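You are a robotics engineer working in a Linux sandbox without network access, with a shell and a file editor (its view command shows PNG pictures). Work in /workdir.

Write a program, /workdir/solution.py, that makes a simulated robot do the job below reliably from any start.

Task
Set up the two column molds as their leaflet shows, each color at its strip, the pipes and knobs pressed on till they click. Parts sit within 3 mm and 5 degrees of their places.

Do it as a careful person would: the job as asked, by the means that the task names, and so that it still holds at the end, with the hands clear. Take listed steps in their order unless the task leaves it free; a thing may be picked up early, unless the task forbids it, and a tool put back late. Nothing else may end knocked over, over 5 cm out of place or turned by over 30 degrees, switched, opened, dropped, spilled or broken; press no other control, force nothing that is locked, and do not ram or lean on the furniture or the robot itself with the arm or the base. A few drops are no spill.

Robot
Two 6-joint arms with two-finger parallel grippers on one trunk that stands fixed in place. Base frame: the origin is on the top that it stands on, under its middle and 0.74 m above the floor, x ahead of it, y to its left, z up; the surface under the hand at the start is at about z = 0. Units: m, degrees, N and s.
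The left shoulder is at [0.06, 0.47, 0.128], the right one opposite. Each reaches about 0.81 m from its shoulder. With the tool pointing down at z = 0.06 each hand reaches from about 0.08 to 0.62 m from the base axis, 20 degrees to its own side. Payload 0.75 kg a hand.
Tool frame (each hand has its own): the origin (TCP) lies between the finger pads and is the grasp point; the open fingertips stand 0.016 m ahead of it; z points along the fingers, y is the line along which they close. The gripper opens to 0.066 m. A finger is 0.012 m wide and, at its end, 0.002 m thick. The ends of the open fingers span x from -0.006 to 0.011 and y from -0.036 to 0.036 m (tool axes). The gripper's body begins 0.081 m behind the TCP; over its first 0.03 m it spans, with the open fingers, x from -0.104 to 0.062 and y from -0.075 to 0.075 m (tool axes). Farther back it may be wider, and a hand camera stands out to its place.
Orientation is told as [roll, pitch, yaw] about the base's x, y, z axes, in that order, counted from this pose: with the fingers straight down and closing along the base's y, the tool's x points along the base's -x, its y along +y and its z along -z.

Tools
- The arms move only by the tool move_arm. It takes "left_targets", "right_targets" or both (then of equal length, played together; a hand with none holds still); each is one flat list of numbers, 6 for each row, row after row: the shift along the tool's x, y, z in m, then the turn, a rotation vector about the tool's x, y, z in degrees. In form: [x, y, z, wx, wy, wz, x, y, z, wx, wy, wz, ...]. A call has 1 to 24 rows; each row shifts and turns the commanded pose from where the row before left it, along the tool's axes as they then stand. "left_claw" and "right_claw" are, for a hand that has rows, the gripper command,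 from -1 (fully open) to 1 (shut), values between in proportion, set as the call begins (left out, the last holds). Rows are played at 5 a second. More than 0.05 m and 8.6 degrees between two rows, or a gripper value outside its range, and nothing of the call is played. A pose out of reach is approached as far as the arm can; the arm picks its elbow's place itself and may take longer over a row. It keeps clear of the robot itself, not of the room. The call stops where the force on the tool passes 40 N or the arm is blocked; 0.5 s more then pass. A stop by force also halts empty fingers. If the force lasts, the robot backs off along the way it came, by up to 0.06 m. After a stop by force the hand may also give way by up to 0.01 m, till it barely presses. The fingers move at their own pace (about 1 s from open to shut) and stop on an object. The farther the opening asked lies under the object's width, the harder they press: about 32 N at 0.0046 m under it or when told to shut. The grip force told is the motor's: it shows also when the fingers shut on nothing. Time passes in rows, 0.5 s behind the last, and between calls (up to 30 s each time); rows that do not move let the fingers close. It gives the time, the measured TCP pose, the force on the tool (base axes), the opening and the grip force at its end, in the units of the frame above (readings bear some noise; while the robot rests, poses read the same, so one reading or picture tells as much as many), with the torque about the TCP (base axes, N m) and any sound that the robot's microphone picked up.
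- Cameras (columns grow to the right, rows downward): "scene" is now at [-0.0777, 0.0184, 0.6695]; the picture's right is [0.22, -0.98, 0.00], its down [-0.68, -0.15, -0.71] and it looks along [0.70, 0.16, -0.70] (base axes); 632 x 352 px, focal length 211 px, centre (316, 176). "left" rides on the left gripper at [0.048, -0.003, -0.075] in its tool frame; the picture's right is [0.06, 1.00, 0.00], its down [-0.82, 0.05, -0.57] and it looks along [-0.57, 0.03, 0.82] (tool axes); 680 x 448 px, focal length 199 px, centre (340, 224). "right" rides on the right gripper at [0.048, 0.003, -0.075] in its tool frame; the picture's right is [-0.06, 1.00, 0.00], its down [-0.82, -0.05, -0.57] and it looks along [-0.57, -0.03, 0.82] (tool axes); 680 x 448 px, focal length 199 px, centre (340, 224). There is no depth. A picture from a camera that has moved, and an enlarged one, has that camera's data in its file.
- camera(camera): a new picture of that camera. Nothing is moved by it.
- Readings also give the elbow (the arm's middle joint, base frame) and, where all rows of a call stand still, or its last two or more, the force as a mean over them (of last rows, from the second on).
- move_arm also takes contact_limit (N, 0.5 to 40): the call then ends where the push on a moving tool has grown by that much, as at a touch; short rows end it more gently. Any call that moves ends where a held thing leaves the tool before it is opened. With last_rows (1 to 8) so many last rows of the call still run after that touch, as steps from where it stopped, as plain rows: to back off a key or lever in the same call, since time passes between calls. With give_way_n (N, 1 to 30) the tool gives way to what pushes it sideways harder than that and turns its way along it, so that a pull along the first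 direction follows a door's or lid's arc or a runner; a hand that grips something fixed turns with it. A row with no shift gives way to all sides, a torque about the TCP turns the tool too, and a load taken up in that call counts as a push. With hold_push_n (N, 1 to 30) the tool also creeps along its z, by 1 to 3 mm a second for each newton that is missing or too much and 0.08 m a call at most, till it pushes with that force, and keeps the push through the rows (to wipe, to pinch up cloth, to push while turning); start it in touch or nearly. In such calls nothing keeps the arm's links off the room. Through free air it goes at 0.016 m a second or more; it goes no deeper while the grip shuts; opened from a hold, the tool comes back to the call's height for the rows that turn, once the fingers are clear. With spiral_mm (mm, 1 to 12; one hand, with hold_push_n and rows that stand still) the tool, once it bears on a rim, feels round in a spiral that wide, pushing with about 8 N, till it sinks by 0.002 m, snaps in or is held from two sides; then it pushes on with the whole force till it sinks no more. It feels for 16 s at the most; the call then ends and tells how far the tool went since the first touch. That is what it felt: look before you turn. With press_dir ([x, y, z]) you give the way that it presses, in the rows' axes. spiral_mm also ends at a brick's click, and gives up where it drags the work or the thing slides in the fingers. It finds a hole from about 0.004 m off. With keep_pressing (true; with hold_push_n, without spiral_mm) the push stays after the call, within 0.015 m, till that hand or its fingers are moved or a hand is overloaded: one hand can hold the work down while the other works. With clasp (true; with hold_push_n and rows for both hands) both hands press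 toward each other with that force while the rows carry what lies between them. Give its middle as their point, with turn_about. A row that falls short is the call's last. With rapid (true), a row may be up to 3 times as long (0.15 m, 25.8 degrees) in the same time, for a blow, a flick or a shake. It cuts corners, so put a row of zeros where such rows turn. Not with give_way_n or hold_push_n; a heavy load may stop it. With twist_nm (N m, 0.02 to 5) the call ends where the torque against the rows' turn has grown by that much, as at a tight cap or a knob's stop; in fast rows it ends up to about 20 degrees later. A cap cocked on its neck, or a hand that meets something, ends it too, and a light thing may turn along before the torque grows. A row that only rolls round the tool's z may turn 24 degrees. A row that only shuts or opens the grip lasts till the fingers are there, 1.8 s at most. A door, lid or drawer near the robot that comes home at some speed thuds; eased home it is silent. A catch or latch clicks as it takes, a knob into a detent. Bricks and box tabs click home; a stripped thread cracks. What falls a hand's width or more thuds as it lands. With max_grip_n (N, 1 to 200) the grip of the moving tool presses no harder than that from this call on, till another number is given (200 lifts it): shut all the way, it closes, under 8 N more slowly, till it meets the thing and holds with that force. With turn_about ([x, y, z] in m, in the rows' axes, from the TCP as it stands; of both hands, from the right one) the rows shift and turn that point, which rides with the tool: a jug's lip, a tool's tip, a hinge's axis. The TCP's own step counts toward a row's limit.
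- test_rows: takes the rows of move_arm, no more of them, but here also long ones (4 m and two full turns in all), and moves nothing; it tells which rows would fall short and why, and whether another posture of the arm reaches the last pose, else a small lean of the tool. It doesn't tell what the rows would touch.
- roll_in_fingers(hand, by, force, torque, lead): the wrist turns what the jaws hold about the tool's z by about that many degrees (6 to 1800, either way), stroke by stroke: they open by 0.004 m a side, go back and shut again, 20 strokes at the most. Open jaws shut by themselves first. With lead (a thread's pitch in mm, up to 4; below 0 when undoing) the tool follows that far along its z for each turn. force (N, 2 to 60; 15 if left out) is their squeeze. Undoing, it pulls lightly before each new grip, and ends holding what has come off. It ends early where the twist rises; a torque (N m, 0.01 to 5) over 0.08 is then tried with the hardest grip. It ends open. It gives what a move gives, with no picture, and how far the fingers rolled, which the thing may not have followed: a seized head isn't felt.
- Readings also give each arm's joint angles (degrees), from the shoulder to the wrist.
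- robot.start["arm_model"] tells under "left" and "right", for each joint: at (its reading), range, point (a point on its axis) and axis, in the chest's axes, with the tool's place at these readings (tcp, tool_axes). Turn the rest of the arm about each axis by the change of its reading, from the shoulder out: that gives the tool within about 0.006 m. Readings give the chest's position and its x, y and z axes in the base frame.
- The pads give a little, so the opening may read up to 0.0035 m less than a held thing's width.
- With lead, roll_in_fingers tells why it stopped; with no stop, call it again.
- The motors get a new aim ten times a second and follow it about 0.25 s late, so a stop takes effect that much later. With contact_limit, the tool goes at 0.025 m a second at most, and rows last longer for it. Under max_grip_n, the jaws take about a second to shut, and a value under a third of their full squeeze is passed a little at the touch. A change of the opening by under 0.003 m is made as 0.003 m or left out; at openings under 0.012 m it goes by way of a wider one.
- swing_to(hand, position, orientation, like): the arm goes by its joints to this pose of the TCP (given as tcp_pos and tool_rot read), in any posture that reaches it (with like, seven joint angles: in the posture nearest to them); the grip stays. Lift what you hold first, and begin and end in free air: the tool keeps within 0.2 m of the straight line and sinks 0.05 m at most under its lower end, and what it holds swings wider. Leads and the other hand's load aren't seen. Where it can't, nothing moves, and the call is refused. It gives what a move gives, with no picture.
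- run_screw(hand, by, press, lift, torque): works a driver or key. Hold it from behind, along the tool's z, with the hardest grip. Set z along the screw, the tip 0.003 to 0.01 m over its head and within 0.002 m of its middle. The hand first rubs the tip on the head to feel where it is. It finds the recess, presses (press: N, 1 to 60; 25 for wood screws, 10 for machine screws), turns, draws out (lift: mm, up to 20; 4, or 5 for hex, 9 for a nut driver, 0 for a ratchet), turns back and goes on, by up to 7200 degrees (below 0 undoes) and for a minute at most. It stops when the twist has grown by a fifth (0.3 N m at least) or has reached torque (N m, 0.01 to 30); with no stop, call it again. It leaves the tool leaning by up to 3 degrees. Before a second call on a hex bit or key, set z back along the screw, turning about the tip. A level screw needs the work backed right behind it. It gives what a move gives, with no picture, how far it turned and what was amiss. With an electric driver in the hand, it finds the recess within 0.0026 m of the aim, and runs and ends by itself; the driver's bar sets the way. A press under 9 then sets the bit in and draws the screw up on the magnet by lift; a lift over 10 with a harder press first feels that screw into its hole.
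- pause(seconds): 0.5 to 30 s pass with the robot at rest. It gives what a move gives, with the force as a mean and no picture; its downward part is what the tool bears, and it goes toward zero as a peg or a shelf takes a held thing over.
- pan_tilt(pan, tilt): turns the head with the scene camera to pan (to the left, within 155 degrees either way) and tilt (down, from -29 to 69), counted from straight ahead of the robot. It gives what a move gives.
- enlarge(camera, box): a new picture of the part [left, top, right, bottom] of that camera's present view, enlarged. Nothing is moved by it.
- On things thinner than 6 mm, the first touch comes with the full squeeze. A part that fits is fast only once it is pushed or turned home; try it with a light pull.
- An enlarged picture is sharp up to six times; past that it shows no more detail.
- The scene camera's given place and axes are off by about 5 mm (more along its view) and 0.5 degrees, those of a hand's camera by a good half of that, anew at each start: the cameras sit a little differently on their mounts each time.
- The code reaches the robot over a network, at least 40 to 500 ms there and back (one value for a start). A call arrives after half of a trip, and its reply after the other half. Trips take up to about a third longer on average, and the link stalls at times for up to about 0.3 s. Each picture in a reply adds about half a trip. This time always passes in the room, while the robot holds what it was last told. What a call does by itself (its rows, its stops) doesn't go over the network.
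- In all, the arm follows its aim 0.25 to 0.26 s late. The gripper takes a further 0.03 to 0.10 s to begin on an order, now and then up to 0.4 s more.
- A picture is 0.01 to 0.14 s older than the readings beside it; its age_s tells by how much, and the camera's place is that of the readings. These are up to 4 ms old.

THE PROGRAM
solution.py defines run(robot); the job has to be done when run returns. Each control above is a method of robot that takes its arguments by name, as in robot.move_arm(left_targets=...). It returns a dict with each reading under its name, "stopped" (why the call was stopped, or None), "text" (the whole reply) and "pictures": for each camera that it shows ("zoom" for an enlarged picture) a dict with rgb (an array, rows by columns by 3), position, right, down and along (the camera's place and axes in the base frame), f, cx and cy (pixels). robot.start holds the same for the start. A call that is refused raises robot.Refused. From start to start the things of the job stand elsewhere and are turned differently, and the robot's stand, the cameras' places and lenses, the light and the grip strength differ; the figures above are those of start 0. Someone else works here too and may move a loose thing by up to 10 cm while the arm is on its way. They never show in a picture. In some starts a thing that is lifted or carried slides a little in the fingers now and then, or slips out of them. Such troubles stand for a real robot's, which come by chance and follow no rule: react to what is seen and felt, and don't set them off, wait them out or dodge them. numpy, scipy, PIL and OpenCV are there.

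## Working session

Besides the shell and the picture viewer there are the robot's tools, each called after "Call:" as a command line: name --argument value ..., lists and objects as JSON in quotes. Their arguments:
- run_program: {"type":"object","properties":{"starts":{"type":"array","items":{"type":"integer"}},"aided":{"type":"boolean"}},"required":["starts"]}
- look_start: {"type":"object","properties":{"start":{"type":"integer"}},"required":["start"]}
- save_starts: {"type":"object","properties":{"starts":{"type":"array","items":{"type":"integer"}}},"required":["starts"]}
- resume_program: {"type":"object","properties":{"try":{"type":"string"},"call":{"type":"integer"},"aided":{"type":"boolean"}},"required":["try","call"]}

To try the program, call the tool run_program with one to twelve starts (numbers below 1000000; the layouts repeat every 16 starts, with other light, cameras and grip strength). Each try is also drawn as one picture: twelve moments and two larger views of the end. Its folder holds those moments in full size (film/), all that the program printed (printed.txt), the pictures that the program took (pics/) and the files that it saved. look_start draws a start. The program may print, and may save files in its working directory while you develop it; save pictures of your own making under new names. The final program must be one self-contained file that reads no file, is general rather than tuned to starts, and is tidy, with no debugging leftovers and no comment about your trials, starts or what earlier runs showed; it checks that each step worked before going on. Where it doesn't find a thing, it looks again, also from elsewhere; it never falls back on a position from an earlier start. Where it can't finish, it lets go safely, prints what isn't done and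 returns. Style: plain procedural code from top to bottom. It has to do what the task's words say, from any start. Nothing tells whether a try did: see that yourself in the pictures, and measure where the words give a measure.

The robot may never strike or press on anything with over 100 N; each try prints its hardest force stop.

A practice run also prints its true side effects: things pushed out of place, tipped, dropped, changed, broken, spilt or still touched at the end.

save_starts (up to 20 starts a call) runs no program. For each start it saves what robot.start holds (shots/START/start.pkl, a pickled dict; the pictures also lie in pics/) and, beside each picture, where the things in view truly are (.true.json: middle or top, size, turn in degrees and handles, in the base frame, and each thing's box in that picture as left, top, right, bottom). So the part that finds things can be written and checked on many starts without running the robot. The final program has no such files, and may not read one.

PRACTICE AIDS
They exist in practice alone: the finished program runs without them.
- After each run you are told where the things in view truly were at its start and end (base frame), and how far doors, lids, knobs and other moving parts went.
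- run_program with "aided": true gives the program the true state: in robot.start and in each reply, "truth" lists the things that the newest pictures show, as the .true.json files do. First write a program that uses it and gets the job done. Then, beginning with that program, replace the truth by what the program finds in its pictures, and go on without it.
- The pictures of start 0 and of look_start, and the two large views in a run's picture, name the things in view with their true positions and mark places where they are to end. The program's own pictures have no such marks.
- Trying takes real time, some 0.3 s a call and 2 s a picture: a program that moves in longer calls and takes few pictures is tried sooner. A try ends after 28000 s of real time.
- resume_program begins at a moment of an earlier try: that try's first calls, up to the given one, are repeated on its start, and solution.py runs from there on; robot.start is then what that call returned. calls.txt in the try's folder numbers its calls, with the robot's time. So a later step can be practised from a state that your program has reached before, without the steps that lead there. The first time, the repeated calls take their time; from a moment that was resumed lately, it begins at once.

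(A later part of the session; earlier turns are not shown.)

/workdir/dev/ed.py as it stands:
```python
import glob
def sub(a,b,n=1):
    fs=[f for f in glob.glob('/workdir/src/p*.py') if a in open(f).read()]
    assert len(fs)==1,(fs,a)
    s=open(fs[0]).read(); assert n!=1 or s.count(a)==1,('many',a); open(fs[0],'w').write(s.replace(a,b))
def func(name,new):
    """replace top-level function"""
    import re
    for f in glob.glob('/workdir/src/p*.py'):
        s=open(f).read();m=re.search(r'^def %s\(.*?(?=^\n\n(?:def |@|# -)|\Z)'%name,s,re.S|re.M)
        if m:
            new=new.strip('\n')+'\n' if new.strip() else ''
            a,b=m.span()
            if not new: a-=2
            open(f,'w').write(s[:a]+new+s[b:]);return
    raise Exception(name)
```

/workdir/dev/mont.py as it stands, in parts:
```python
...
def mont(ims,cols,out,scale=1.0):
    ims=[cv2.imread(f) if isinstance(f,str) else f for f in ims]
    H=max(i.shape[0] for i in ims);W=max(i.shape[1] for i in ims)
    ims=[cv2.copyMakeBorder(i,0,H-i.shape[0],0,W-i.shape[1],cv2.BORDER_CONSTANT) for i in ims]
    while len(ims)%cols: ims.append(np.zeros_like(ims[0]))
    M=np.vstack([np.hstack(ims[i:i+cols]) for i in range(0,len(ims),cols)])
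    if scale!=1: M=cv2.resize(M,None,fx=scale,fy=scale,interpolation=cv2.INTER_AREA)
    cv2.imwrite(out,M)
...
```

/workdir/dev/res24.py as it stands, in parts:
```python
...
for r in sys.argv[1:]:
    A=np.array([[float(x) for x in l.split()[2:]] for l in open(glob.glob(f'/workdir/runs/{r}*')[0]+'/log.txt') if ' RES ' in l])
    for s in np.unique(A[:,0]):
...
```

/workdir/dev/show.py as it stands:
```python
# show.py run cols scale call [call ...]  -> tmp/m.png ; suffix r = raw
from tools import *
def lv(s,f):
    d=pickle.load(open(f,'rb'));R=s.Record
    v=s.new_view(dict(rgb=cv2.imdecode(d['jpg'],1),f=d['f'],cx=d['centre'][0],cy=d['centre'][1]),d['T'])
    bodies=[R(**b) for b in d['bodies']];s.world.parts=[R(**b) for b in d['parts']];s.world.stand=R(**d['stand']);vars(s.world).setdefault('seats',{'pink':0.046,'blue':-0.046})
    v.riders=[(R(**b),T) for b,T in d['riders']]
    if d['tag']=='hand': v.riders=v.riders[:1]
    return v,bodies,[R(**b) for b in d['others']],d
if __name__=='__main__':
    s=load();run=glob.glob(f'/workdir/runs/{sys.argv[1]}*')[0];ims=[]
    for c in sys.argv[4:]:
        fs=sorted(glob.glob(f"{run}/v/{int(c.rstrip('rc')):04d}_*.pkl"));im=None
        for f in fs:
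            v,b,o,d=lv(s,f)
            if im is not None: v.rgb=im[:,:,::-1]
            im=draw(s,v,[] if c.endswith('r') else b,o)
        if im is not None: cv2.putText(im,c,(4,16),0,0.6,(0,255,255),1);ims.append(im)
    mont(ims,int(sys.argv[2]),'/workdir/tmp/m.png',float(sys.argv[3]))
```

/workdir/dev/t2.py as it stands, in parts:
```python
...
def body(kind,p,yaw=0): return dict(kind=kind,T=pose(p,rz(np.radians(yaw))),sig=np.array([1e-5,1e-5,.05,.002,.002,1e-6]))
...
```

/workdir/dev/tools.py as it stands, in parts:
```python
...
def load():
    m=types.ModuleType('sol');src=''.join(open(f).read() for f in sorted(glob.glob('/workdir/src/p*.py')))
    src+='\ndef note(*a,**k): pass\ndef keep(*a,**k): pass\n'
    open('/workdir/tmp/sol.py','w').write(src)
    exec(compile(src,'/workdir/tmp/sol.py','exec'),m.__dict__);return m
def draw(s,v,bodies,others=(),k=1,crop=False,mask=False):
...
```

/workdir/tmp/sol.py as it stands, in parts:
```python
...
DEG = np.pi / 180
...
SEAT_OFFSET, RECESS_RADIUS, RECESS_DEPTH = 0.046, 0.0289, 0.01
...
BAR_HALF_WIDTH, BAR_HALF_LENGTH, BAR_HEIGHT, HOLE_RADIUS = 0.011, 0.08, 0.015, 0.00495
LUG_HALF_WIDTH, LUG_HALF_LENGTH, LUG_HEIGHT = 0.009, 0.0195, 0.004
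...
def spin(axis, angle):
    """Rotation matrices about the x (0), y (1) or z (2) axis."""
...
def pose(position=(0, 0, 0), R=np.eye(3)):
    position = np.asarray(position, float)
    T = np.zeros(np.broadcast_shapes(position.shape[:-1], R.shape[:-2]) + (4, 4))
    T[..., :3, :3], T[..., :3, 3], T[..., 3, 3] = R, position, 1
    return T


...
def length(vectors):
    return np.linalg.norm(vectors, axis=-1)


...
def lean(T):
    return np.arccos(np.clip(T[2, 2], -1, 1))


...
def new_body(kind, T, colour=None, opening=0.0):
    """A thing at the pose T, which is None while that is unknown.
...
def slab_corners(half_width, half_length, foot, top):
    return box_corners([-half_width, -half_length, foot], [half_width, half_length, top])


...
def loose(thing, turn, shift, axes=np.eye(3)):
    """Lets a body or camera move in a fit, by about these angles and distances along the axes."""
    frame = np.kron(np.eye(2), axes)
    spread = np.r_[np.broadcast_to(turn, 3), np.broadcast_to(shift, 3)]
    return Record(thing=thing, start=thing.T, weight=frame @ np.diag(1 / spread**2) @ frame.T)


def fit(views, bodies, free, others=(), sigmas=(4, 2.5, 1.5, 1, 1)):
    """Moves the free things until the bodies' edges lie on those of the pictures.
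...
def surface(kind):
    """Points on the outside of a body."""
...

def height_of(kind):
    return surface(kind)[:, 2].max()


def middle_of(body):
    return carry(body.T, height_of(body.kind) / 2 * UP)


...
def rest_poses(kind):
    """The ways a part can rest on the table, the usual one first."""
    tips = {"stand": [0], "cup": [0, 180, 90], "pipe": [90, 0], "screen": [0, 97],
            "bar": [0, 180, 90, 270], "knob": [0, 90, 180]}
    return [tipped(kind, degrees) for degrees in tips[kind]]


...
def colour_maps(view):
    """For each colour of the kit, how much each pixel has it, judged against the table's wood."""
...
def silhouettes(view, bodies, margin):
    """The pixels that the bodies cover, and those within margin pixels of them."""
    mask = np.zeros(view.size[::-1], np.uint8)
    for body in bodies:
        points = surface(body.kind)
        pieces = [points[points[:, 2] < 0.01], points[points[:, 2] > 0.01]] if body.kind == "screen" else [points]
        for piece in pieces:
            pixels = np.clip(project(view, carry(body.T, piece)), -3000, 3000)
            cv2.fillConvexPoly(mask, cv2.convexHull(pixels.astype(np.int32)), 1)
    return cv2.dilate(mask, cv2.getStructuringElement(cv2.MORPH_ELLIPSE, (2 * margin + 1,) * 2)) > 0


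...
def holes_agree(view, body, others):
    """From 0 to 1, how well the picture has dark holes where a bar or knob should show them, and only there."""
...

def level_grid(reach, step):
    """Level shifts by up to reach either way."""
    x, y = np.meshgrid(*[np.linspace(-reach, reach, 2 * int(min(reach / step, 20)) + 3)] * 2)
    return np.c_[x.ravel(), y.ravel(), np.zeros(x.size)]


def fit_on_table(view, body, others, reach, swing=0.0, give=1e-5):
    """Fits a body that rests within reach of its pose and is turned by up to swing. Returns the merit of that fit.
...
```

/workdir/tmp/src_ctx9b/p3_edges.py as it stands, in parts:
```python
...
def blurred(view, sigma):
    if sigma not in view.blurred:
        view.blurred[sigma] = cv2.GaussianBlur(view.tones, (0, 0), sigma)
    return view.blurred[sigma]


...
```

```bash
cd /workdir/dev; cat > lug.py <<'E'
from show import *
s=load();run=glob.glob('/workdir/runs/040_start143')[0];ims=[]
for c in ('0379_look','0355_look','0349_search','0374_search','0280_overview'):
    v,b,o,d=lv(s,f'{run}/v/{c}.pkl')
    if 'over' in c:
        im=cv2.imread(f'{run}/pics/276_zoom.png');ims.append(im);continue
    t=s.blurred(v,0.7);m=s.colour_maps(v)
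    ims+=[np.ascontiguousarray(v.rgb[:,:,::-1]),cv2.cvtColor((m['tan']*255).astype(np.uint8),8)]
    y=t[...,1]-np.median(t[...,1]);ims.append(cv2.applyColorMap(np.clip(128+y*400,0,255).astype(np.uint8),cv2.COLORMAP_JET))
mont(ims,3,'/workdir/tmp/m.png',0.62)
E
python3 lug.py; sed -n 1,278p ../src/p3_edges.py
```

```text
# ---------------------------------------------------------------- shapes


def new_body(kind, T, colour=None, opening=0.0):
    """A thing at the pose T, which is None while that is unknown.

    A part is delivered once it has been carried over its place, and placed once it is known to sit there.
    """
    return Record(kind=kind, T=T, colour=colour, opening=opening,
                  delivered=False, placed=False, fell=False, doubtful=False, refuted=[])


def line(start, end, step):
    """Points along a straight edge, each followed by the edge's direction."""
    start, end = np.array(start, float), np.array(end, float)
    count = int(np.clip(length(end - start) / step, 2, 100))
    shares = (np.arange(count) + 0.5) / count
    return np.c_[start + np.outer(shares, end - start), np.tile(unit(end - start), (count, 1))]


def ring(radius, z, step, y=0.0):
    a = np.linspace(0, 2 * np.pi, int(np.clip(2 * np.pi * radius / step, 16, 160)), endpoint=False)
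    return np.c_[radius * np.cos(a), y + radius * np.sin(a), z + 0 * a, -np.sin(a), np.cos(a), 0 * a]


def rectangle(half_width, half_length, z, step, x=0.0, y=0.0):
    corners = [(x + a * half_width, y + b * half_length, z) for a, b in ((-1, -1), (1, -1), (1, 1), (-1, 1))]
    return np.vstack([line(corners[i - 1], corners[i], step) for i in range(4)])


def flanks(radius, z0, z1, eye, step):
    """The two sides of a cylinder as seen from eye."""
    distance = length(eye[:2])
    if distance < 1.05 * radius:
        return np.zeros((0, 6))
    angles = np.arctan2(eye[1], eye[0]) + np.array([1, -1]) * np.arccos(radius / distance)
    return np.vstack([line([x, y, z0], [x, y, z1], step) for x, y in radius * np.c_[np.cos(angles), np.sin(angles)]])


def rounded_end(radius, top, rounding, eye, step):
    """The outline of a cylinder's rounded upper edge as seen from eye."""
    edge = ring(radius - rounding, top - rounding, step)
    outward, sight = unit(edge[:, :3] * [1, 1, 0]), unit(eye - edge[:, :3])
    normal = unit(outward * sight[:, 2:] - UP * (outward * sight).sum(1, keepdims=True))
    edge[:, :3] += rounding * normal
    return edge[(normal[:, 2] > 0) & (sight[:, 2] > 0)]


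def box_corners(low, high):
    return np.array(list(product(*zip(low, high))))


def slab_corners(half_width, half_length, foot, top):
    return box_corners([-half_width, -half_length, foot], [half_width, half_length, top])


def on_both_fingers(points, opening):
    return [(points + [0, opening / 2, 0]) * [1, side, 1] for side in (-1, 1)]


def outline(body, eye, step):
    """The edges of a body that may show from eye, in the body's frame."""
    if body.kind == "stand":
        edges = [rectangle(STAND_HALF_WIDTH, STAND_HALF_LENGTH, z, step) for z in (STAND_HEIGHT, PLINTH_HEIGHT)]
        for y in (-SEAT_OFFSET, SEAT_OFFSET):
            edges.append(rectangle(STRIP_HALF_WIDTH, STRIP_HALF_LENGTH, STAND_HEIGHT, step, STRIP_X, y))
            if not any(part.placed and world.seats.get(part.seat) == y for part in world.parts):
                edges.append(ring(RECESS_RADIUS, STAND_HEIGHT, step, y))
    elif body.kind == "cup":
        edges = [ring(CUP_RADIUS, CUP_HEIGHT, step), ring(CUP_BORE, CUP_HEIGHT - CUP_CHAMFER, step),
                 ring(CUP_RADIUS, 0, step), flanks(CUP_RADIUS, 0, CUP_HEIGHT, eye, step)]
    elif body.kind == "pipe":
        edges = [flanks(PIPE_RADIUS, 0, PIPE_LENGTH, eye, step)]
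        for z, outward in ((0, -1), (PIPE_LENGTH, 1)):
            rim = ring(PIPE_RADIUS, z - outward * PIPE_CHAMFER, step)
            facing = (eye[2] - z) * outward > 0
            edges += [rim, ring(PIPE_BORE, z, step)] if facing else [rim[rim[:, :2] @ eye[:2] > PIPE_RADIUS**2]]
    elif body.kind == "screen":
        bare, rod_step = (PIPE_LENGTH, step) if body.placed else (0.014, 2 * step)
        edges = [flanks(ROD_RADIUS, bare, ROD_LENGTH - ROD_TAPER, eye, rod_step),
                 ring(ROD_TIP_RADIUS, ROD_LENGTH, step / 2)]
        if not body.placed:
            disc = ring(DISC_RADIUS, 0, step)
            disc[(disc[:, :2] @ eye[:2] < DISC_RADIUS**2) == (eye[2] > 0), 2] = DISC_HEIGHT
            edges.append(disc)
    elif body.kind == "bar":
        edges = [rectangle(BAR_HALF_WIDTH, BAR_HALF_LENGTH, z, step) for z in (LUG_HEIGHT, BAR_HEIGHT)]
        for y in (-SEAT_OFFSET, SEAT_OFFSET):
            edges.append(ring(HOLE_RADIUS, BAR_HEIGHT * (eye[2] > 0), step / 2, y))
            if lean(body.T) > 45 * DEG:
                edges.append(rectangle(LUG_HALF_WIDTH, LUG_HALF_LENGTH, 0, step, y=y))
    elif body.kind == "knob":
        edges = [ring(KNOB_RADIUS, 0, step), ring(ROD_RADIUS, 0, step),
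                 flanks(KNOB_RADIUS, 0, KNOB_HEIGHT - KNOB_ROUNDING, eye, step),
                 rounded_end(KNOB_RADIUS, KNOB_HEIGHT, KNOB_ROUNDING, eye, step)]
    else:
        edges = [line(corner[a], corner[a] + share * (corner[b] - corner[a]), step)
                 for corner in on_both_fingers(FINGER, body.opening)
                 for a, b, share in ((0, 1, 1), (0, 4, 0.7), (3, 7, 0.55))]
    return np.vstack(edges)


@lru_cache(maxsize=64)
def opaque_parts(kind, opening):
    """What of a body blocks the view: convex solids as planes, and tubes as (bore, radius, foot, top)."""
    spare = box_corners([-0.001, 0, 0], [0.001, 0.001, 0.001])
    solids, tubes = {
        "stand": ([slab_corners(STAND_HALF_WIDTH, STAND_HALF_LENGTH, 0, STAND_HEIGHT)], []),
        "cup": ([], [(CUP_BORE, CUP_RADIUS, 0, CUP_HEIGHT - CUP_CHAMFER / 2), (0, CUP_RADIUS, 0, CUP_FLOOR)]),
        "pipe": ([], []),
        "screen": ([], [(0, DISC_RADIUS, 0, DISC_HEIGHT), (0, ROD_RADIUS, 0, ROD_LENGTH - ROD_TAPER)]),
        "bar": ([slab_corners(BAR_HALF_WIDTH, BAR_HALF_LENGTH, LUG_HEIGHT, BAR_HEIGHT)], []),
        "knob": ([], [(0, KNOB_RADIUS, 0, KNOB_HEIGHT - KNOB_ROUNDING)]),
        "fingers": ([*on_both_fingers((FINGER[:, None] + spare).reshape(-1, 3), opening),
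                     *on_both_fingers(box_corners(*FINGER_CARRIAGE), opening), box_corners(*FINGER_RAIL)], []),
    }[kind]
    return [np.unique(ConvexHull(corners).equations.round(6), axis=0) for corners in solids], tubes


def cylinder_span(starts, ways, radius):
    """From where to where rays run inside an endless cylinder about z."""
    a, b = (ways[:, :2] ** 2).sum(1) + 1e-12, (starts[:, :2] * ways[:, :2]).sum(1)
    half = np.sqrt(np.maximum(b * b - a * ((starts[:, :2] ** 2).sum(1) - radius**2), 0))
    return (-b - half) / a, (-b + half) / a


def hidden(points, eye, bodies):
    """Which points lie behind one of the bodies."""
    blocked, skin = np.zeros(len(points), bool), 0.00025
    for body in bodies:
        starts = carry(inverse(body.T), points)
        ways = carry(inverse(body.T), eye) - starts + 1e-9
        solids, tubes = opaque_parts(body.kind, round(body.opening, 4))
        for planes in solids:
            rate = ways @ planes[:, :3].T
            at = -(planes[:, 3] + skin + starts @ planes[:, :3].T) / rate
            blocked |= np.where(rate < 0, at, 0).max(1, initial=0) < np.where(rate > 0, at, 1).min(1, initial=1)
        for bore, radius, foot, top in tubes:
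            ends = np.sort([(foot + skin - starts[:, 2]) / ways[:, 2], (top - skin - starts[:, 2]) / ways[:, 2]], 0)
            enter, leave = cylinder_span(starts, ways, radius - skin)
            enter, leave = np.maximum(np.maximum(enter, ends[0]), 0), np.minimum(np.minimum(leave, ends[1]), 1)
            bore_enter, bore_leave = cylinder_span(starts, ways, bore + skin if bore else 0)
            blocked |= (leave > enter) & ~((bore_enter <= enter) & (bore_leave >= leave))
    return blocked


# ---------------------------------------------------------------- pictures and edge fitting


def camera_pose(picture):
    u, _, vt = np.linalg.svd(np.c_[picture["right"], picture["down"], picture["along"]])
    return pose(picture["position"], u @ vt)


def new_view(picture, T):
    """A picture as lightness, yellowness and redness, with its camera at the pose T."""
    red, green, blue = np.moveaxis(np.log(picture["rgb"].astype(np.float32) + 10), 2, 0)
    tones = np.dstack([(red + green + blue) / 3, (red + green) / 2 - blue, red - green])
    return Record(T=T, f=picture["f"], centre=np.array([picture["cx"], picture["cy"]]), size=np.array(red.shape[::-1]),
                  rgb=picture["rgb"],  #D
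                  tones=tones, blurred={}, riders=[])


def project(view, points):
    seen = (np.asarray(points) - view.T[:3, 3]) @ view.T[:3, :3]
    return view.centre + view.f * seen[..., :2] / np.maximum(seen[..., 2:], 1e-4)


def in_frame(view, pixels):
    return np.all((pixels > 2) & (pixels < view.size - 2), -1)


def blurred(view, sigma):
    if sigma not in view.blurred:
        view.blurred[sigma] = cv2.GaussianBlur(view.tones, (0, 0), sigma)
    return view.blurred[sigma]


def blockers(view, bodies):
    """The bodies together with those that ride with the view's camera."""
    return list(bodies) + [Record(**{**vars(body), "T": view.T @ T}) for body, T in view.riders
                           if not any(body is other for other in bodies)]


def visible_edges(view, body, bodies):
    """Edge points of a body that show in the view: in the body's frame, as pixels, and their normals there."""
    eye = carry(inverse(body.T), view.T[:3, 3])
    edges = outline(body, eye, 4 * length(eye) / view.f)
    points = carry(body.T, edges[:, :3])
    pixels = project(view, points)
    shown = in_frame(view, pixels) & (points[:, 2] > -0.002)
    if body.kind != "fingers":
        shown[shown] = ~hidden(points[shown], view.T[:3, 3], blockers(view, bodies))
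    along = unit(project(view, points + 1e-4 * edges[:, 3:] @ body.T[:3, :3].T) - pixels)
    return edges[shown, :3], pixels[shown], along[shown, ::-1] * [1, -1]


def nearest_edges(view, pixels, normals, sigma):
    """How far along each normal the likeliest edge of the picture lies, and how clear it is."""
    blur, reach = 0.7 if sigma < 3 else 1.2, int(2.5 * sigma + 2)
    offsets = np.arange(-reach, reach + 0.1, 0.5)
    grid = (pixels[:, None] + offsets[:, None] * normals[:, None] - 0.5).astype(np.float32)
    tones = cv2.remap(blurred(view, blur), grid, None, cv2.INTER_LINEAR, borderMode=cv2.BORDER_REPLICATE)
    slope = length((tones[:, 2:] - tones[:, :-2]) * [1, 1.3, 1.3]) * (blur + 0.7) * 2.5
    before, at, after = slope[:, :-2], slope[:, 1:-1], slope[:, 2:]
    score = ((at >= after) & (at > before)) * at / (at + 0.25) * np.exp(-0.5 * (offsets[2:-2] / sigma) ** 2)
    best, found = (np.arange(len(score)), score.argmax(1)), score.max(1) > 0
    fine = 0.25 * (before - after)[best] / np.minimum((before - 2 * at + after)[best], -1e-9)
    return (offsets[2:-2][best[1]] + fine) * found, np.clip((at[best] - 0.04) / 0.15, 0, 1) * found


def loose(thing, turn, shift, axes=np.eye(3)):
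    """Lets a body or camera move in a fit, by about these angles and distances along the axes."""
    frame = np.kron(np.eye(2), axes)
    spread = np.r_[np.broadcast_to(turn, 3), np.broadcast_to(shift, 3)]
    return Record(thing=thing, start=thing.T, weight=frame @ np.diag(1 / spread**2) @ frame.T)


def fit(views, bodies, free, others=(), sigmas=(4, 2.5, 1.5, 1, 1)):
    """Moves the free things until the bodies' edges lie on those of the pictures.

    Each body is told how many of its edge points showed and what share of them found an edge.
    Returns the information matrix of the free things' twists.
    """
    slots = {id(entry.thing): slice(6 * i, 6 * i + 6) for i, entry in enumerate(free)}
    for sigma in sigmas:
        matches = []
        for view in views:
            for body in bodies:
                points, pixels, normals = visible_edges(view, body, [*bodies, *others])
                if len(points) >= 5:
                    offsets, clarity = nearest_edges(view, pixels, normals, sigma)
                    matches.append(Record(view=view, body=body, points=points, normals=normals, clarity=clarity,
                                          pixels=pixels + offsets[:, None] * normals))
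        for tolerance in sigma * np.array([1, 0.6, 0.4]):
            A, b = np.zeros((6 * len(free), 6 * len(free))), np.zeros(6 * len(free))
            for entry in free:
                slot = slots[id(entry.thing)]
                A[slot, slot] += entry.weight
                b[slot] -= entry.weight @ twist_between(entry.start, entry.thing.T)
            for match in matches:
                view, points = match.view, carry(match.body.T, match.points)
                match.misses = ((match.pixels - project(view, points)) * match.normals).sum(1)
                seen = carry(inverse(view.T), points)
                match.near = np.abs(match.misses) < np.clip(0.0006 * view.f / seen[:, 2], 1, 2)
                gain = np.c_[match.normals, -(match.normals * seen[:, :2]).sum(1) / seen[:, 2]]
                gain = gain * (view.f / seen[:, 2:]) @ view.T[:3, :3].T
                J = np.zeros((len(points), len(b)))
                for thing, sign in ((match.body, 1), (view, -1)):
                    if id(thing) in slots:
                        J[:, slots[id(thing)]] = sign * np.c_[np.cross(points - thing.T[:3, 3], gain), gain]
                weights = match.clarity / (1 + (match.misses / tolerance) ** 2) / sigma**2
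                A += J.T @ (J * weights[:, None])
                b += J.T @ (weights * match.misses)
            step = np.linalg.solve(A, b)
            for entry in free:
                entry.thing.T = nudged(entry.thing.T, step[slots[id(entry.thing)]])
    for body in bodies:
        hits = [match.near & (match.clarity > 0.15) for match in matches if match.body is body]
        body.shown = sum(map(len, hits))
        body.support = np.concatenate(hits).mean() if hits else 0.0
    return A


def gradient_moments(view):
    if not hasattr(view, "moments"):
        dx, dy = (cv2.Sobel(blurred(view, 1.0), -1, *order) / 8 for order in ((1, 0), (0, 1)))
        view.moments = [moment.sum(2) for moment in (dx * dx, dx * dy, dy * dy)]
    return view.moments


def edge_likeness(xx, xy, yy, a, b):
    """From 0 to 1, how much these gradient moments look like an edge with the normal (a, b)."""
    return (a * a * xx + 2 * a * b * xy + b * b * yy) ** 2 / ((xx + yy + 0.0002) * (xx + yy + 1e-6))
```

View /workdir/tmp/m.png

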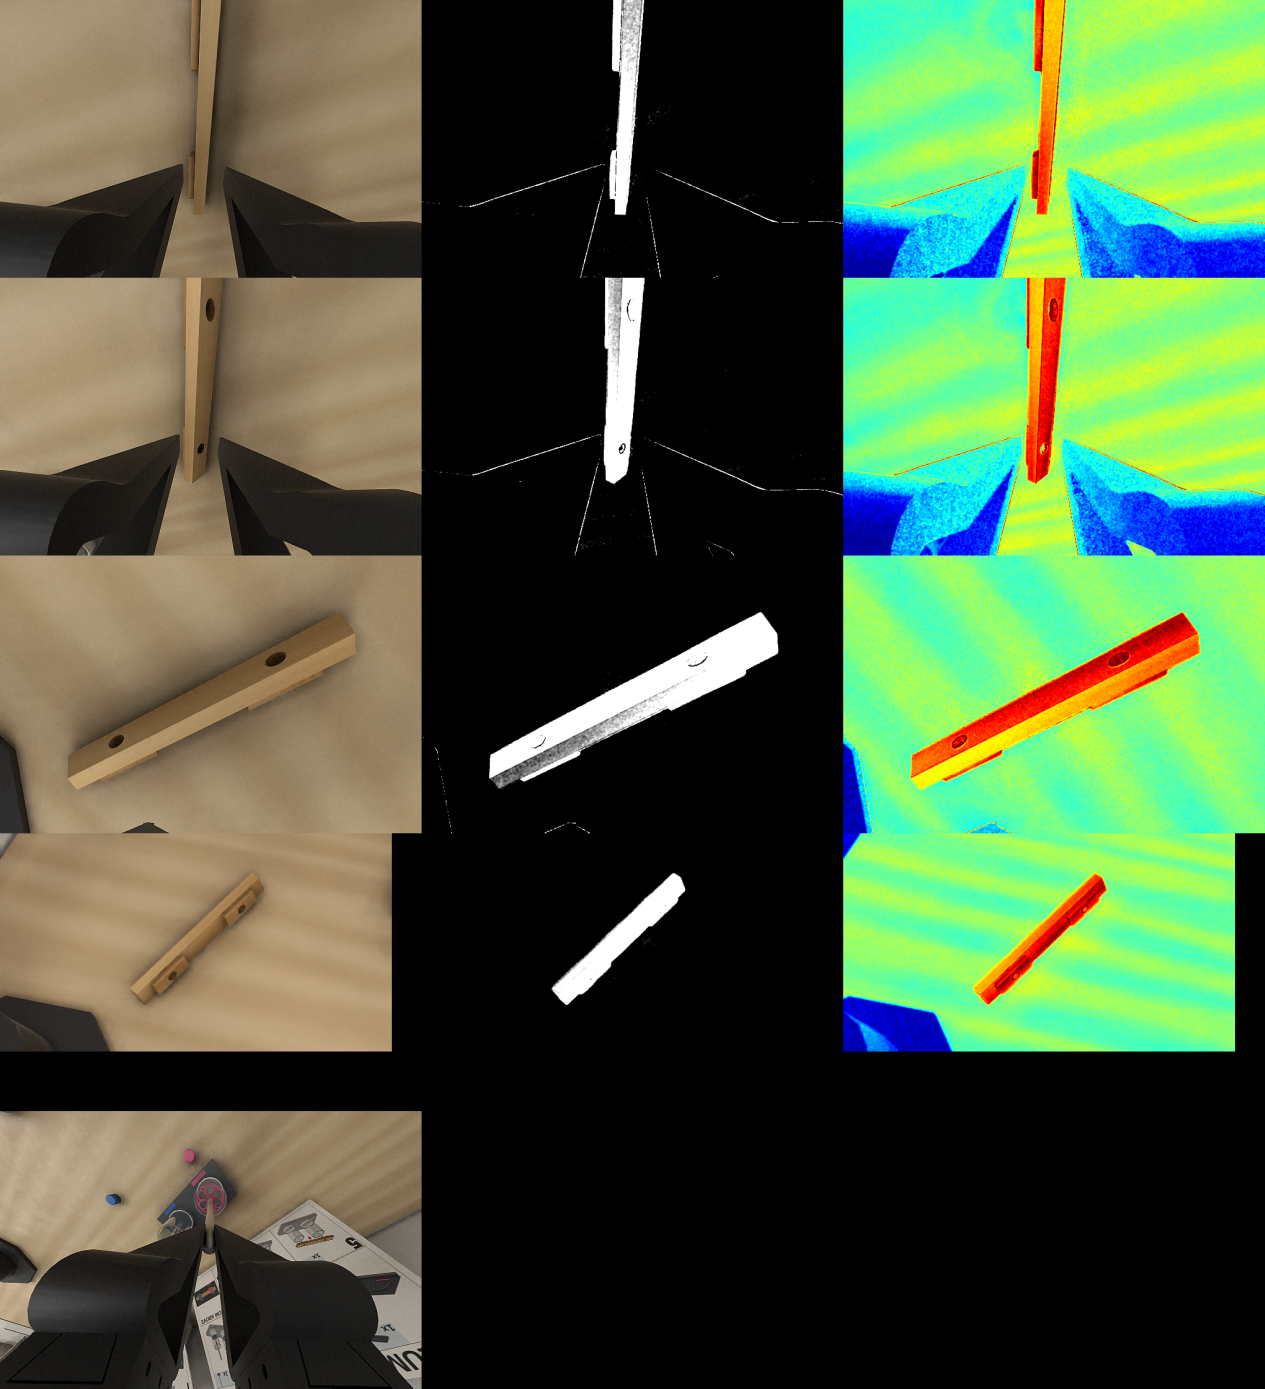

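```bash
cd /workdir; awk '$1>=513' runs/040_start143/log.txt | grep -vE " steer| glide|in place|follow" | cut -c1-150 | awk '!/search/ || $(NF-2)>0.55' | head -40; cat dev/fault.py
```

```text
513 STOPPED stopped in row 8 (left hand): the held thing left the tool; the commanded pose is now the measured one
513 HEARD heard: thud
513 TROUBLE it slipped out of the fingers
515   travel 1 [-0.507 -0.055 0.324] [2.0 0.2 0.4]
521 search bar tan [0.361 0.412 0.007] 0.004 0.78 0.78 71.55
521 search bar tan [0.364 0.415 0.007] 180.00 0.82 0.82 103.93
522 search bar tan [0.340 0.416 0.007] 0.001 0.570 0.691 31.95
523 TROUBLE it can't be reached
529 search bar tan [0.361 0.412 0.007] 0.007 0.79 0.79 54.49
529 search bar tan [0.364 0.415 0.007] 180.00 0.685 0.84 46.28
529 plan bar None left -7.50 1.16 True
531   travel 1 [-0.310 -0.227 -0.332] [1.4 -2.8 1.5]
532 look bar [-0.014 -0.057 -0.219] [2.7 1.1 -2.8] 0.84 203
532 look bar [36.0 176.2 -0.0] [2.5 1.1 14.7] 0.88 337
532 TROUBLE it lies the other way round
534   travel 1 [-0.325 -0.086 0.415] [0.2 0.9 -1.0]
539 TROUBLE it can't be reached
539 END clock 881.30 real 769


# ---- practice only: let parts fall to test the recoveries
import sys as _sys
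_drive = drive
_P = dict(cup=0.25, pipe=0.25, screen=0.6, bar=0.5, knob=0.6)
def drive(arm, aims, pace=0.04, touching=False, **options):
    if not hasattr(_D, 'rng'): _D.rng = np.random.default_rng(int(world.robot.start['pictures']['scene']['rgb'].sum()))
    if arm.held is not None and _sys._getframe(1).f_code.co_name == 'travel' and not getattr(arm.held, 'tested', False):
        arm.held.tested = True
        if _D.rng.random() < _P[arm.held.kind]:
            q0 = arm.aim; d = length(twist_between(chain(arm, q0)[0], chain(arm, aims[0])[0])[3:]) + 1e-6
            a = _D.rng.choice([0, 0, 0.03, 0.08]); b = a + 0.07
            note('FAULT', arm.held.kind, a)
            if a: _drive(arm, [q0 + (aims[0] - q0) * min(a / d, 0.5)], pace, True)
            _drive(arm, [q0 + (aims[0] - q0) * min(b / d, 1)], pace, True, **{arm.side + '_claw': -1})
    return _drive(arm, aims, pace, touching, **options)
```

```bash
cd /workdir/dev; cat > /tmp/e4.py <<'E'
import sys;sys.path.insert(0,'/workdir/dev')
from ed import *
func('tipped','''
def tipped(kind, degrees, axis=1):
    """The pose of a part on the table that is tipped this far, with its middle over the origin."""
    R = spin(axis, degrees * DEG)
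    middle = middle_of(new_body(kind, pose(R=R)))
    return pose([-middle[0], -middle[1], -(np.vstack(convex_pieces(kind)) @ R.T)[:, 2].min()], R)
''')
sub('''def height_of(kind):''','''def convex_pieces(kind):
    points = surface(kind)
    if kind == "bar":
        lug = slab_corners(LUG_HALF_WIDTH, LUG_HALF_LENGTH, 0, LUG_HEIGHT)
        return [slab_corners(BAR_HALF_WIDTH, BAR_HALF_LENGTH, LUG_HEIGHT, BAR_HEIGHT),
                lug - [0, SEAT_OFFSET, 0], lug + [0, SEAT_OFFSET, 0]]
    return [points[points[:, 2] < 0.01], points[points[:, 2] > 0.01]] if kind == "screen" else [points]


def height_of(kind):''')
sub('''"bar": [0, 180, 90, 270],''','''"bar": [0, 180, 90, -90, 63, -63],''')
sub('''        points = surface(body.kind)
        pieces = [points[points[:, 2] < 0.01], points[points[:, 2] > 0.01]] if body.kind == "screen" else [points]
        for piece in pieces:
''','''        for piece in convex_pieces(body.kind):
''')
sub('''def level_grid(reach, step):''','''def outline_agrees(view, body):
    """From 0 to 1, how well a bar fills the patch of its colour. That tells its lugs from its shadow."""
    if body.kind != "bar":
        return 1.0
    margin = int(0.006 * view.f / length(body.T[:3, 3] - view.T[:3, 3]))
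    inside = silhouettes(view, [body], 0)
    patch = silhouettes(view, [body], margin) & (colour_maps(view)[body.colour] > 0.3)
    return (patch & inside).sum() / ((patch | inside).sum() + 1)


def level_grid(reach, step):''')
E
python3 /tmp/e4.py; grep -l -E "lookf|other way" ../runs/*/log.txt | tr '\n' ' '; for f in ../runs/*/v/*_lookf.pkl; do c=$(basename $f | cut -c1-4 | sed 's/^0*//'); d=$(dirname $(dirname $f)); grep -E "^$c look bar" $d/log.txt | head -1 | sed "s|^|$(basename $d) |" | cut -c1-26; done | tr '\n' ';'
cat > barposes.py <<'E'
from show import *
s=load();ims=[]
for a in sys.argv[1:]:
    r,c=a.split(':');run=glob.glob(f'/workdir/runs/{r}*')[0]
    v,b,o,d=lv(s,f'{run}/v/{c}.pkl');bar=b[0];T0=bar.T
    head=s.pose(s.middle_of(bar)*[1,1,0],s.spin(2,np.arctan2(-T0[0,1],T0[1,1])));res=[]
    for rest in s.rest_poses('bar'):
        bar.T=head@rest
        m=s.fit_on_table(v,bar,o,0.014,3*s.DEG,give=0.002 if 'look' in c else 0.0005)
        res.append((bar.support,bar.shown,s.holes_agree(v,bar,o),s.outline_agrees(v,bar),bar.T))
    ev=[(x[0]-0.6)*x[1]*(0.2+x[2]) for x in res];k=int(np.argmax([e*x[3]**6 for e,x in zip(ev,res)]))
    print(a,' | '.join('%s%s%.2f %3d h%.1f o%.2f'%('*' if i==k else ' ','e' if i==np.argmax(ev) else ' ',*x[:4]) for i,x in enumerate(res)))
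    bar.T=res[k][4];im=draw(s,v,[bar],o);cv2.putText(im,a+' %d'%k,(4,16),0,0.6,(0,255,255),1);ims.append(im)
mont(ims,4,'/workdir/tmp/m.png',0.55)
E
echo; python3 barposes.py $(for c in 0349_search 0355_look 0357_look 0374_search 0379_look 0389_look 0420_search 0424_look 0456_search 0461_look 0495_look 0521_search 0529_search 0532_look 0259_look; do echo 040_start143:$c; done)
```

```text
../runs/024_start4/log.txt ../runs/026_start4/log.txt ../runs/027_start4/log.txt ../runs/029_start29/log.txt ../runs/030_start16/log.txt ../runs/030_start25/log.txt ../runs/040_start143/log.txt 024_start4 295 look bar [-;024_start4 303 look bar [-;024_start4 311 look bar [0;024_start4 319 look bar [-;024_start4 334 look bar [-;024_start4 349 look bar [0;024_start4 363 look bar [0;024_start4 379 look bar [-;024_start4 390 look bar [-;024_start4 398 look bar [0;026_start4 295 look bar [-;026_start4 303 look bar [0;026_start4 322 look bar [0;027_start4 295 look bar [0;027_start4 303 look bar [-;027_start4 333 look bar [-;029_start18 376 look bar [;029_start18 400 look bar [;030_start16 309 look bar [;030_start25 400 look bar [;030_start25 412 look bar [;030_start25 424 look bar [;030_start25 436 look bar [;030_start25 448 look bar [;030_start25 460 look bar [;030_start25 473 look bar [;030_start28 434 look bar [;030_start29 286 look bar [;030_start30 370 look bar [;032_start123 278 look bar ;040_start142 367 look bar ;040_start143 355 look bar ;040_start143 379 look bar ;040_start143 389 look bar ;040_start143 424 look bar ;040_start143 461 look bar ;040_start143 495 look bar ;040_start143 532 look bar ;
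040_start143:0349_search   0.70 404 h0.0 o0.88 |   0.68 562 h0.0 o0.89 |   0.70 488 h0.7 o0.61 |   0.72 562 h0.7 o0.66 | *e0.72 475 h1.0 o0.86 |   0.59 471 h0.0 o0.85
040_start143:0355_look   0.66 188 h0.0 o0.86 |   0.64 323 h0.0 o0.93 |   0.64 247 h0.7 o0.72 |  e0.86 369 h0.7 o0.61 | * 0.75 300 h1.0 o0.94 |   0.60 310 h0.0 o0.86
040_start143:0357_look   0.76 218 h0.3 o0.86 |   0.72 363 h0.0 o0.94 |   0.63 278 h0.7 o0.72 |  e0.83 299 h0.7 o0.60 | * 0.73 350 h1.0 o0.94 |   0.64 357 h0.0 o0.87
040_start143:0374_search   0.62 258 h0.1 o0.86 |   0.65 349 h0.0 o0.87 | *e0.69 349 h1.0 o0.97 |   0.62 296 h0.0 o0.90 |   0.57 350 h0.7 o0.62 |   0.57 288 h0.0 o0.75
040_start143:0379_look   0.72 241 h0.0 o0.05 |   0.58 314 h0.0 o0.66 | *e0.84 237 h0.7 o0.91 |   0.79 245 h0.7 o0.69 |   0.72 314 h0.0 o0.57 |   0.71 316 h0.0 o0.65
040_start143:0389_look   0.64 192 h0.0 o0.59 |   0.55 325 h0.0 o0.66 |  e0.81 268 h0.7 o0.68 | * 0.80 245 h0.7 o0.92 |   0.75 327 h0.0 o0.66 |   0.76 330 h0.0 o0.57
040_start143:0420_search   0.65 255 h0.1 o0.87 |   0.65 346 h0.0 o0.87 | *e0.75 346 h1.0 o0.96 |   0.68 292 h0.0 o0.89 |   0.56 350 h0.7 o0.62 |   0.57 285 h0.0 o0.76
040_start143:0424_look   0.60 188 h0.0 o0.58 |   0.59 307 h0.0 o0.66 | *e0.81 237 h0.7 o0.89 |   0.79 253 h0.7 o0.69 |   0.77 311 h0.0 o0.57 |   0.67 312 h0.0 o0.65
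040_start143:0456_search   0.67 255 h0.0 o0.85 |   0.62 346 h0.0 o0.87 | *e0.73 346 h1.0 o0.97 |   0.67 292 h0.0 o0.89 |   0.59 350 h0.7 o0.63 |   0.58 285 h0.0 o0.75
040_start143:0461_look   0.59 251 h0.0 o0.61 |   0.49 376 h0.0 o0.64 | *e0.83 320 h0.7 o0.90 |   0.76 241 h0.7 o0.69 |   0.73 316 h0.0 o0.56 |   0.75 285 h0.0 o0.67
040_start143:0495_look   0.59 188 h0.0 o0.60 |   0.55 320 h0.0 o0.66 | *e0.85 241 h0.7 o0.90 |   0.78 272 h0.7 o0.68 |   0.72 310 h0.0 o0.58 |   0.69 318 h0.0 o0.66
040_start143:0521_search   0.80 236 h1.0 o0.95 | *e0.82 316 h1.0 o0.96 |   0.37 322 h0.0 o0.87 |   0.56 268 h0.0 o0.91 |   0.41 323 h0.7 o0.63 |   0.53 264 h0.0 o0.71
040_start143:0529_search   0.78 236 h1.0 o0.95 | *e0.84 316 h1.0 o0.96 |   0.48 322 h0.0 o0.88 |   0.57 268 h0.0 o0.93 |   0.39 323 h0.7 o0.62 |   0.52 262 h0.0 o0.73
040_start143:0532_look   0.84 203 h1.0 o0.92 | *e0.88 337 h1.0 o0.92 |   0.51 326 h0.7 o0.05 |   0.59 399 h0.7 o0.56 |   0.69 333 h0.0 o0.87 |   0.70 325 h0.0 o0.87
040_start143:0259_look *e1.00 199 h1.0 o0.91 |   0.70 338 h1.0 o0.91 |   0.64 266 h0.7 o0.57 |   0.57 401 h0.7 o0.10 |   0.56 333 h0.0 o0.86 |   0.50 334 h0.0 o0.86
```

View /workdir/tmp/m.png

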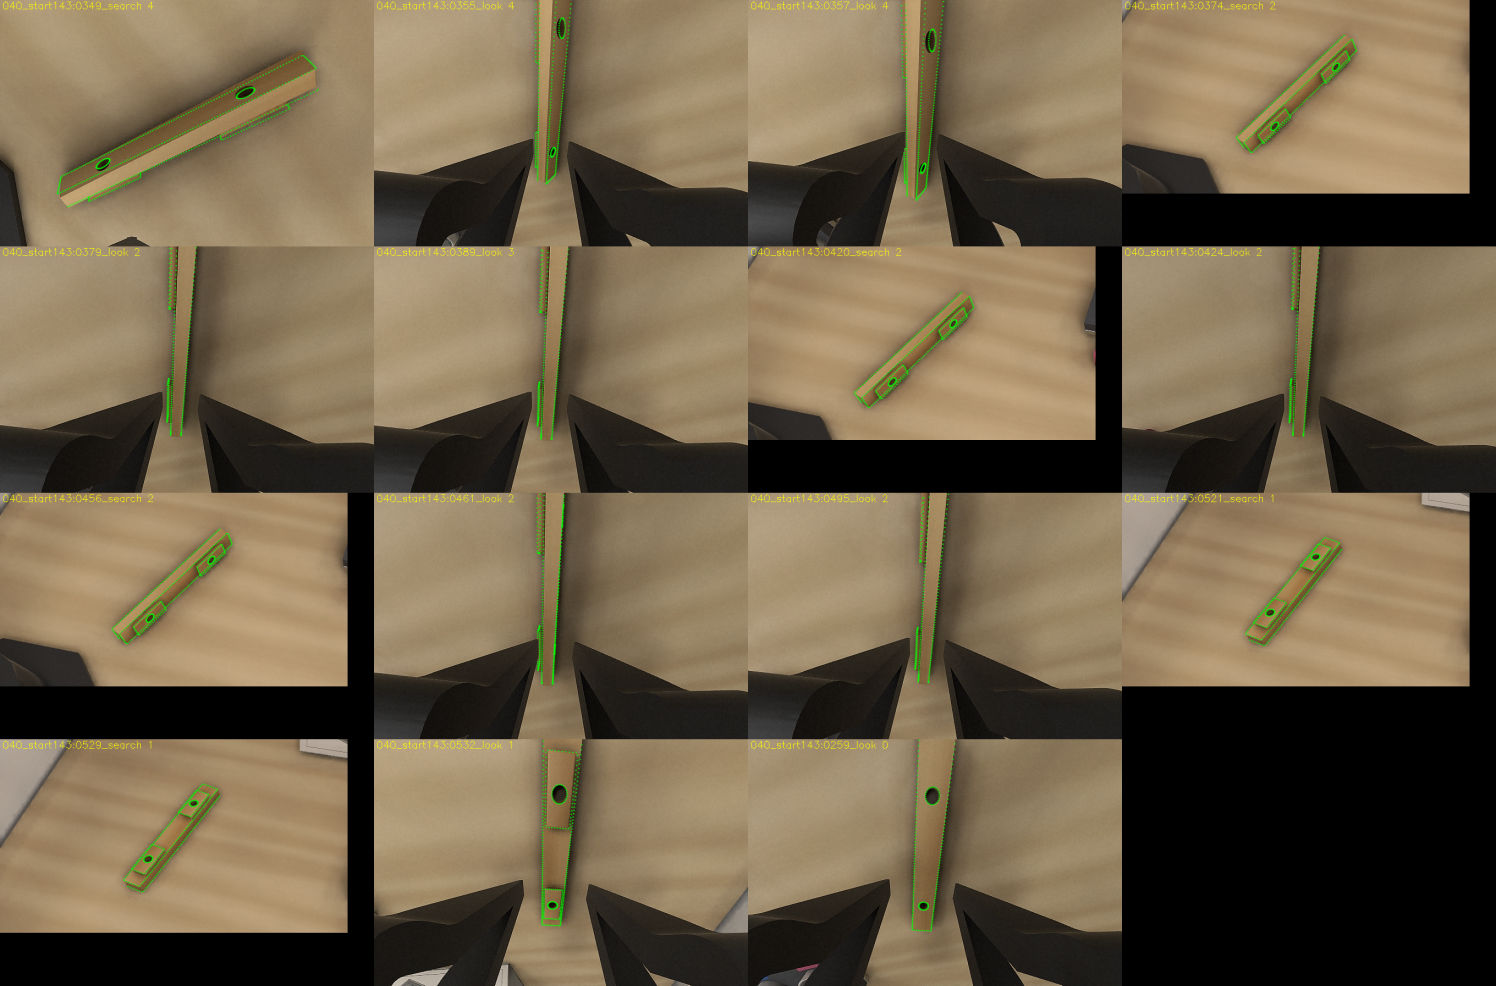

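```bash
cd /workdir/dev; cat > bartilt.py <<'E'
from show import *
s=load();ims=[]
run=glob.glob(f'/workdir/runs/040_start143*')[0]
for c,a0 in (('0349_search',63),('0355_look',63),('0456_search',90)):
    v,b,o,d=lv(s,f'{run}/v/{c}.pkl');bar=b[0];T0=bar.T
    head=s.pose(s.middle_of(bar)*[1,1,0],s.spin(2,np.arctan2(-T0[0,1],T0[1,1])));res=[]
    for a in range(55,100,5):
        bar.T=head@s.tipped('bar',a)
        s.fit_on_table(v,bar,o,0.014,3*s.DEG,give=0.001)
        res.append((bar.support,bar.T,a,s.outline_agrees(v,bar)))
    print(c,' '.join('%d:%.2f/%.2f'%(r[2],r[0],r[3]) for r in res))
    bar.T=max(res,key=lambda r:r[0]*r[3])[1]
    s.fit([v],[bar],[s.loose(bar,0.05,[0.01,0.01,0.002])],o);print(s.lean(bar.T)/s.DEG,bar.support)
    ims+=[draw(s,v,[bar],o,2,True)]
mont(ims,3,'/workdir/tmp/m.png',1)
E
python3 bartilt.py
```

```text
0349_search 55:0.83/0.93 60:0.77/0.90 65:0.70/0.82 70:0.69/0.75 75:0.71/0.56 80:0.61/0.60 85:0.60/0.60 90:0.70/0.61 95:0.61/0.66
55.40253458043721 0.8577494692144374
0355_look 55:0.78/0.92 60:0.62/0.85 65:0.59/0.94 70:0.63/0.56 75:0.73/0.62 80:0.68/0.67 85:0.78/0.72 90:0.68/0.71 95:0.79/0.67
55.11533112090619 0.7167235494880546
0456_search 55:0.76/0.55 60:0.53/0.65 65:0.62/0.61 70:0.56/0.58 75:0.68/0.88 80:0.71/0.93 85:0.78/0.97 90:0.73/0.97 95:0.86/0.91
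95.8202860907552 0.8510028653295129
```

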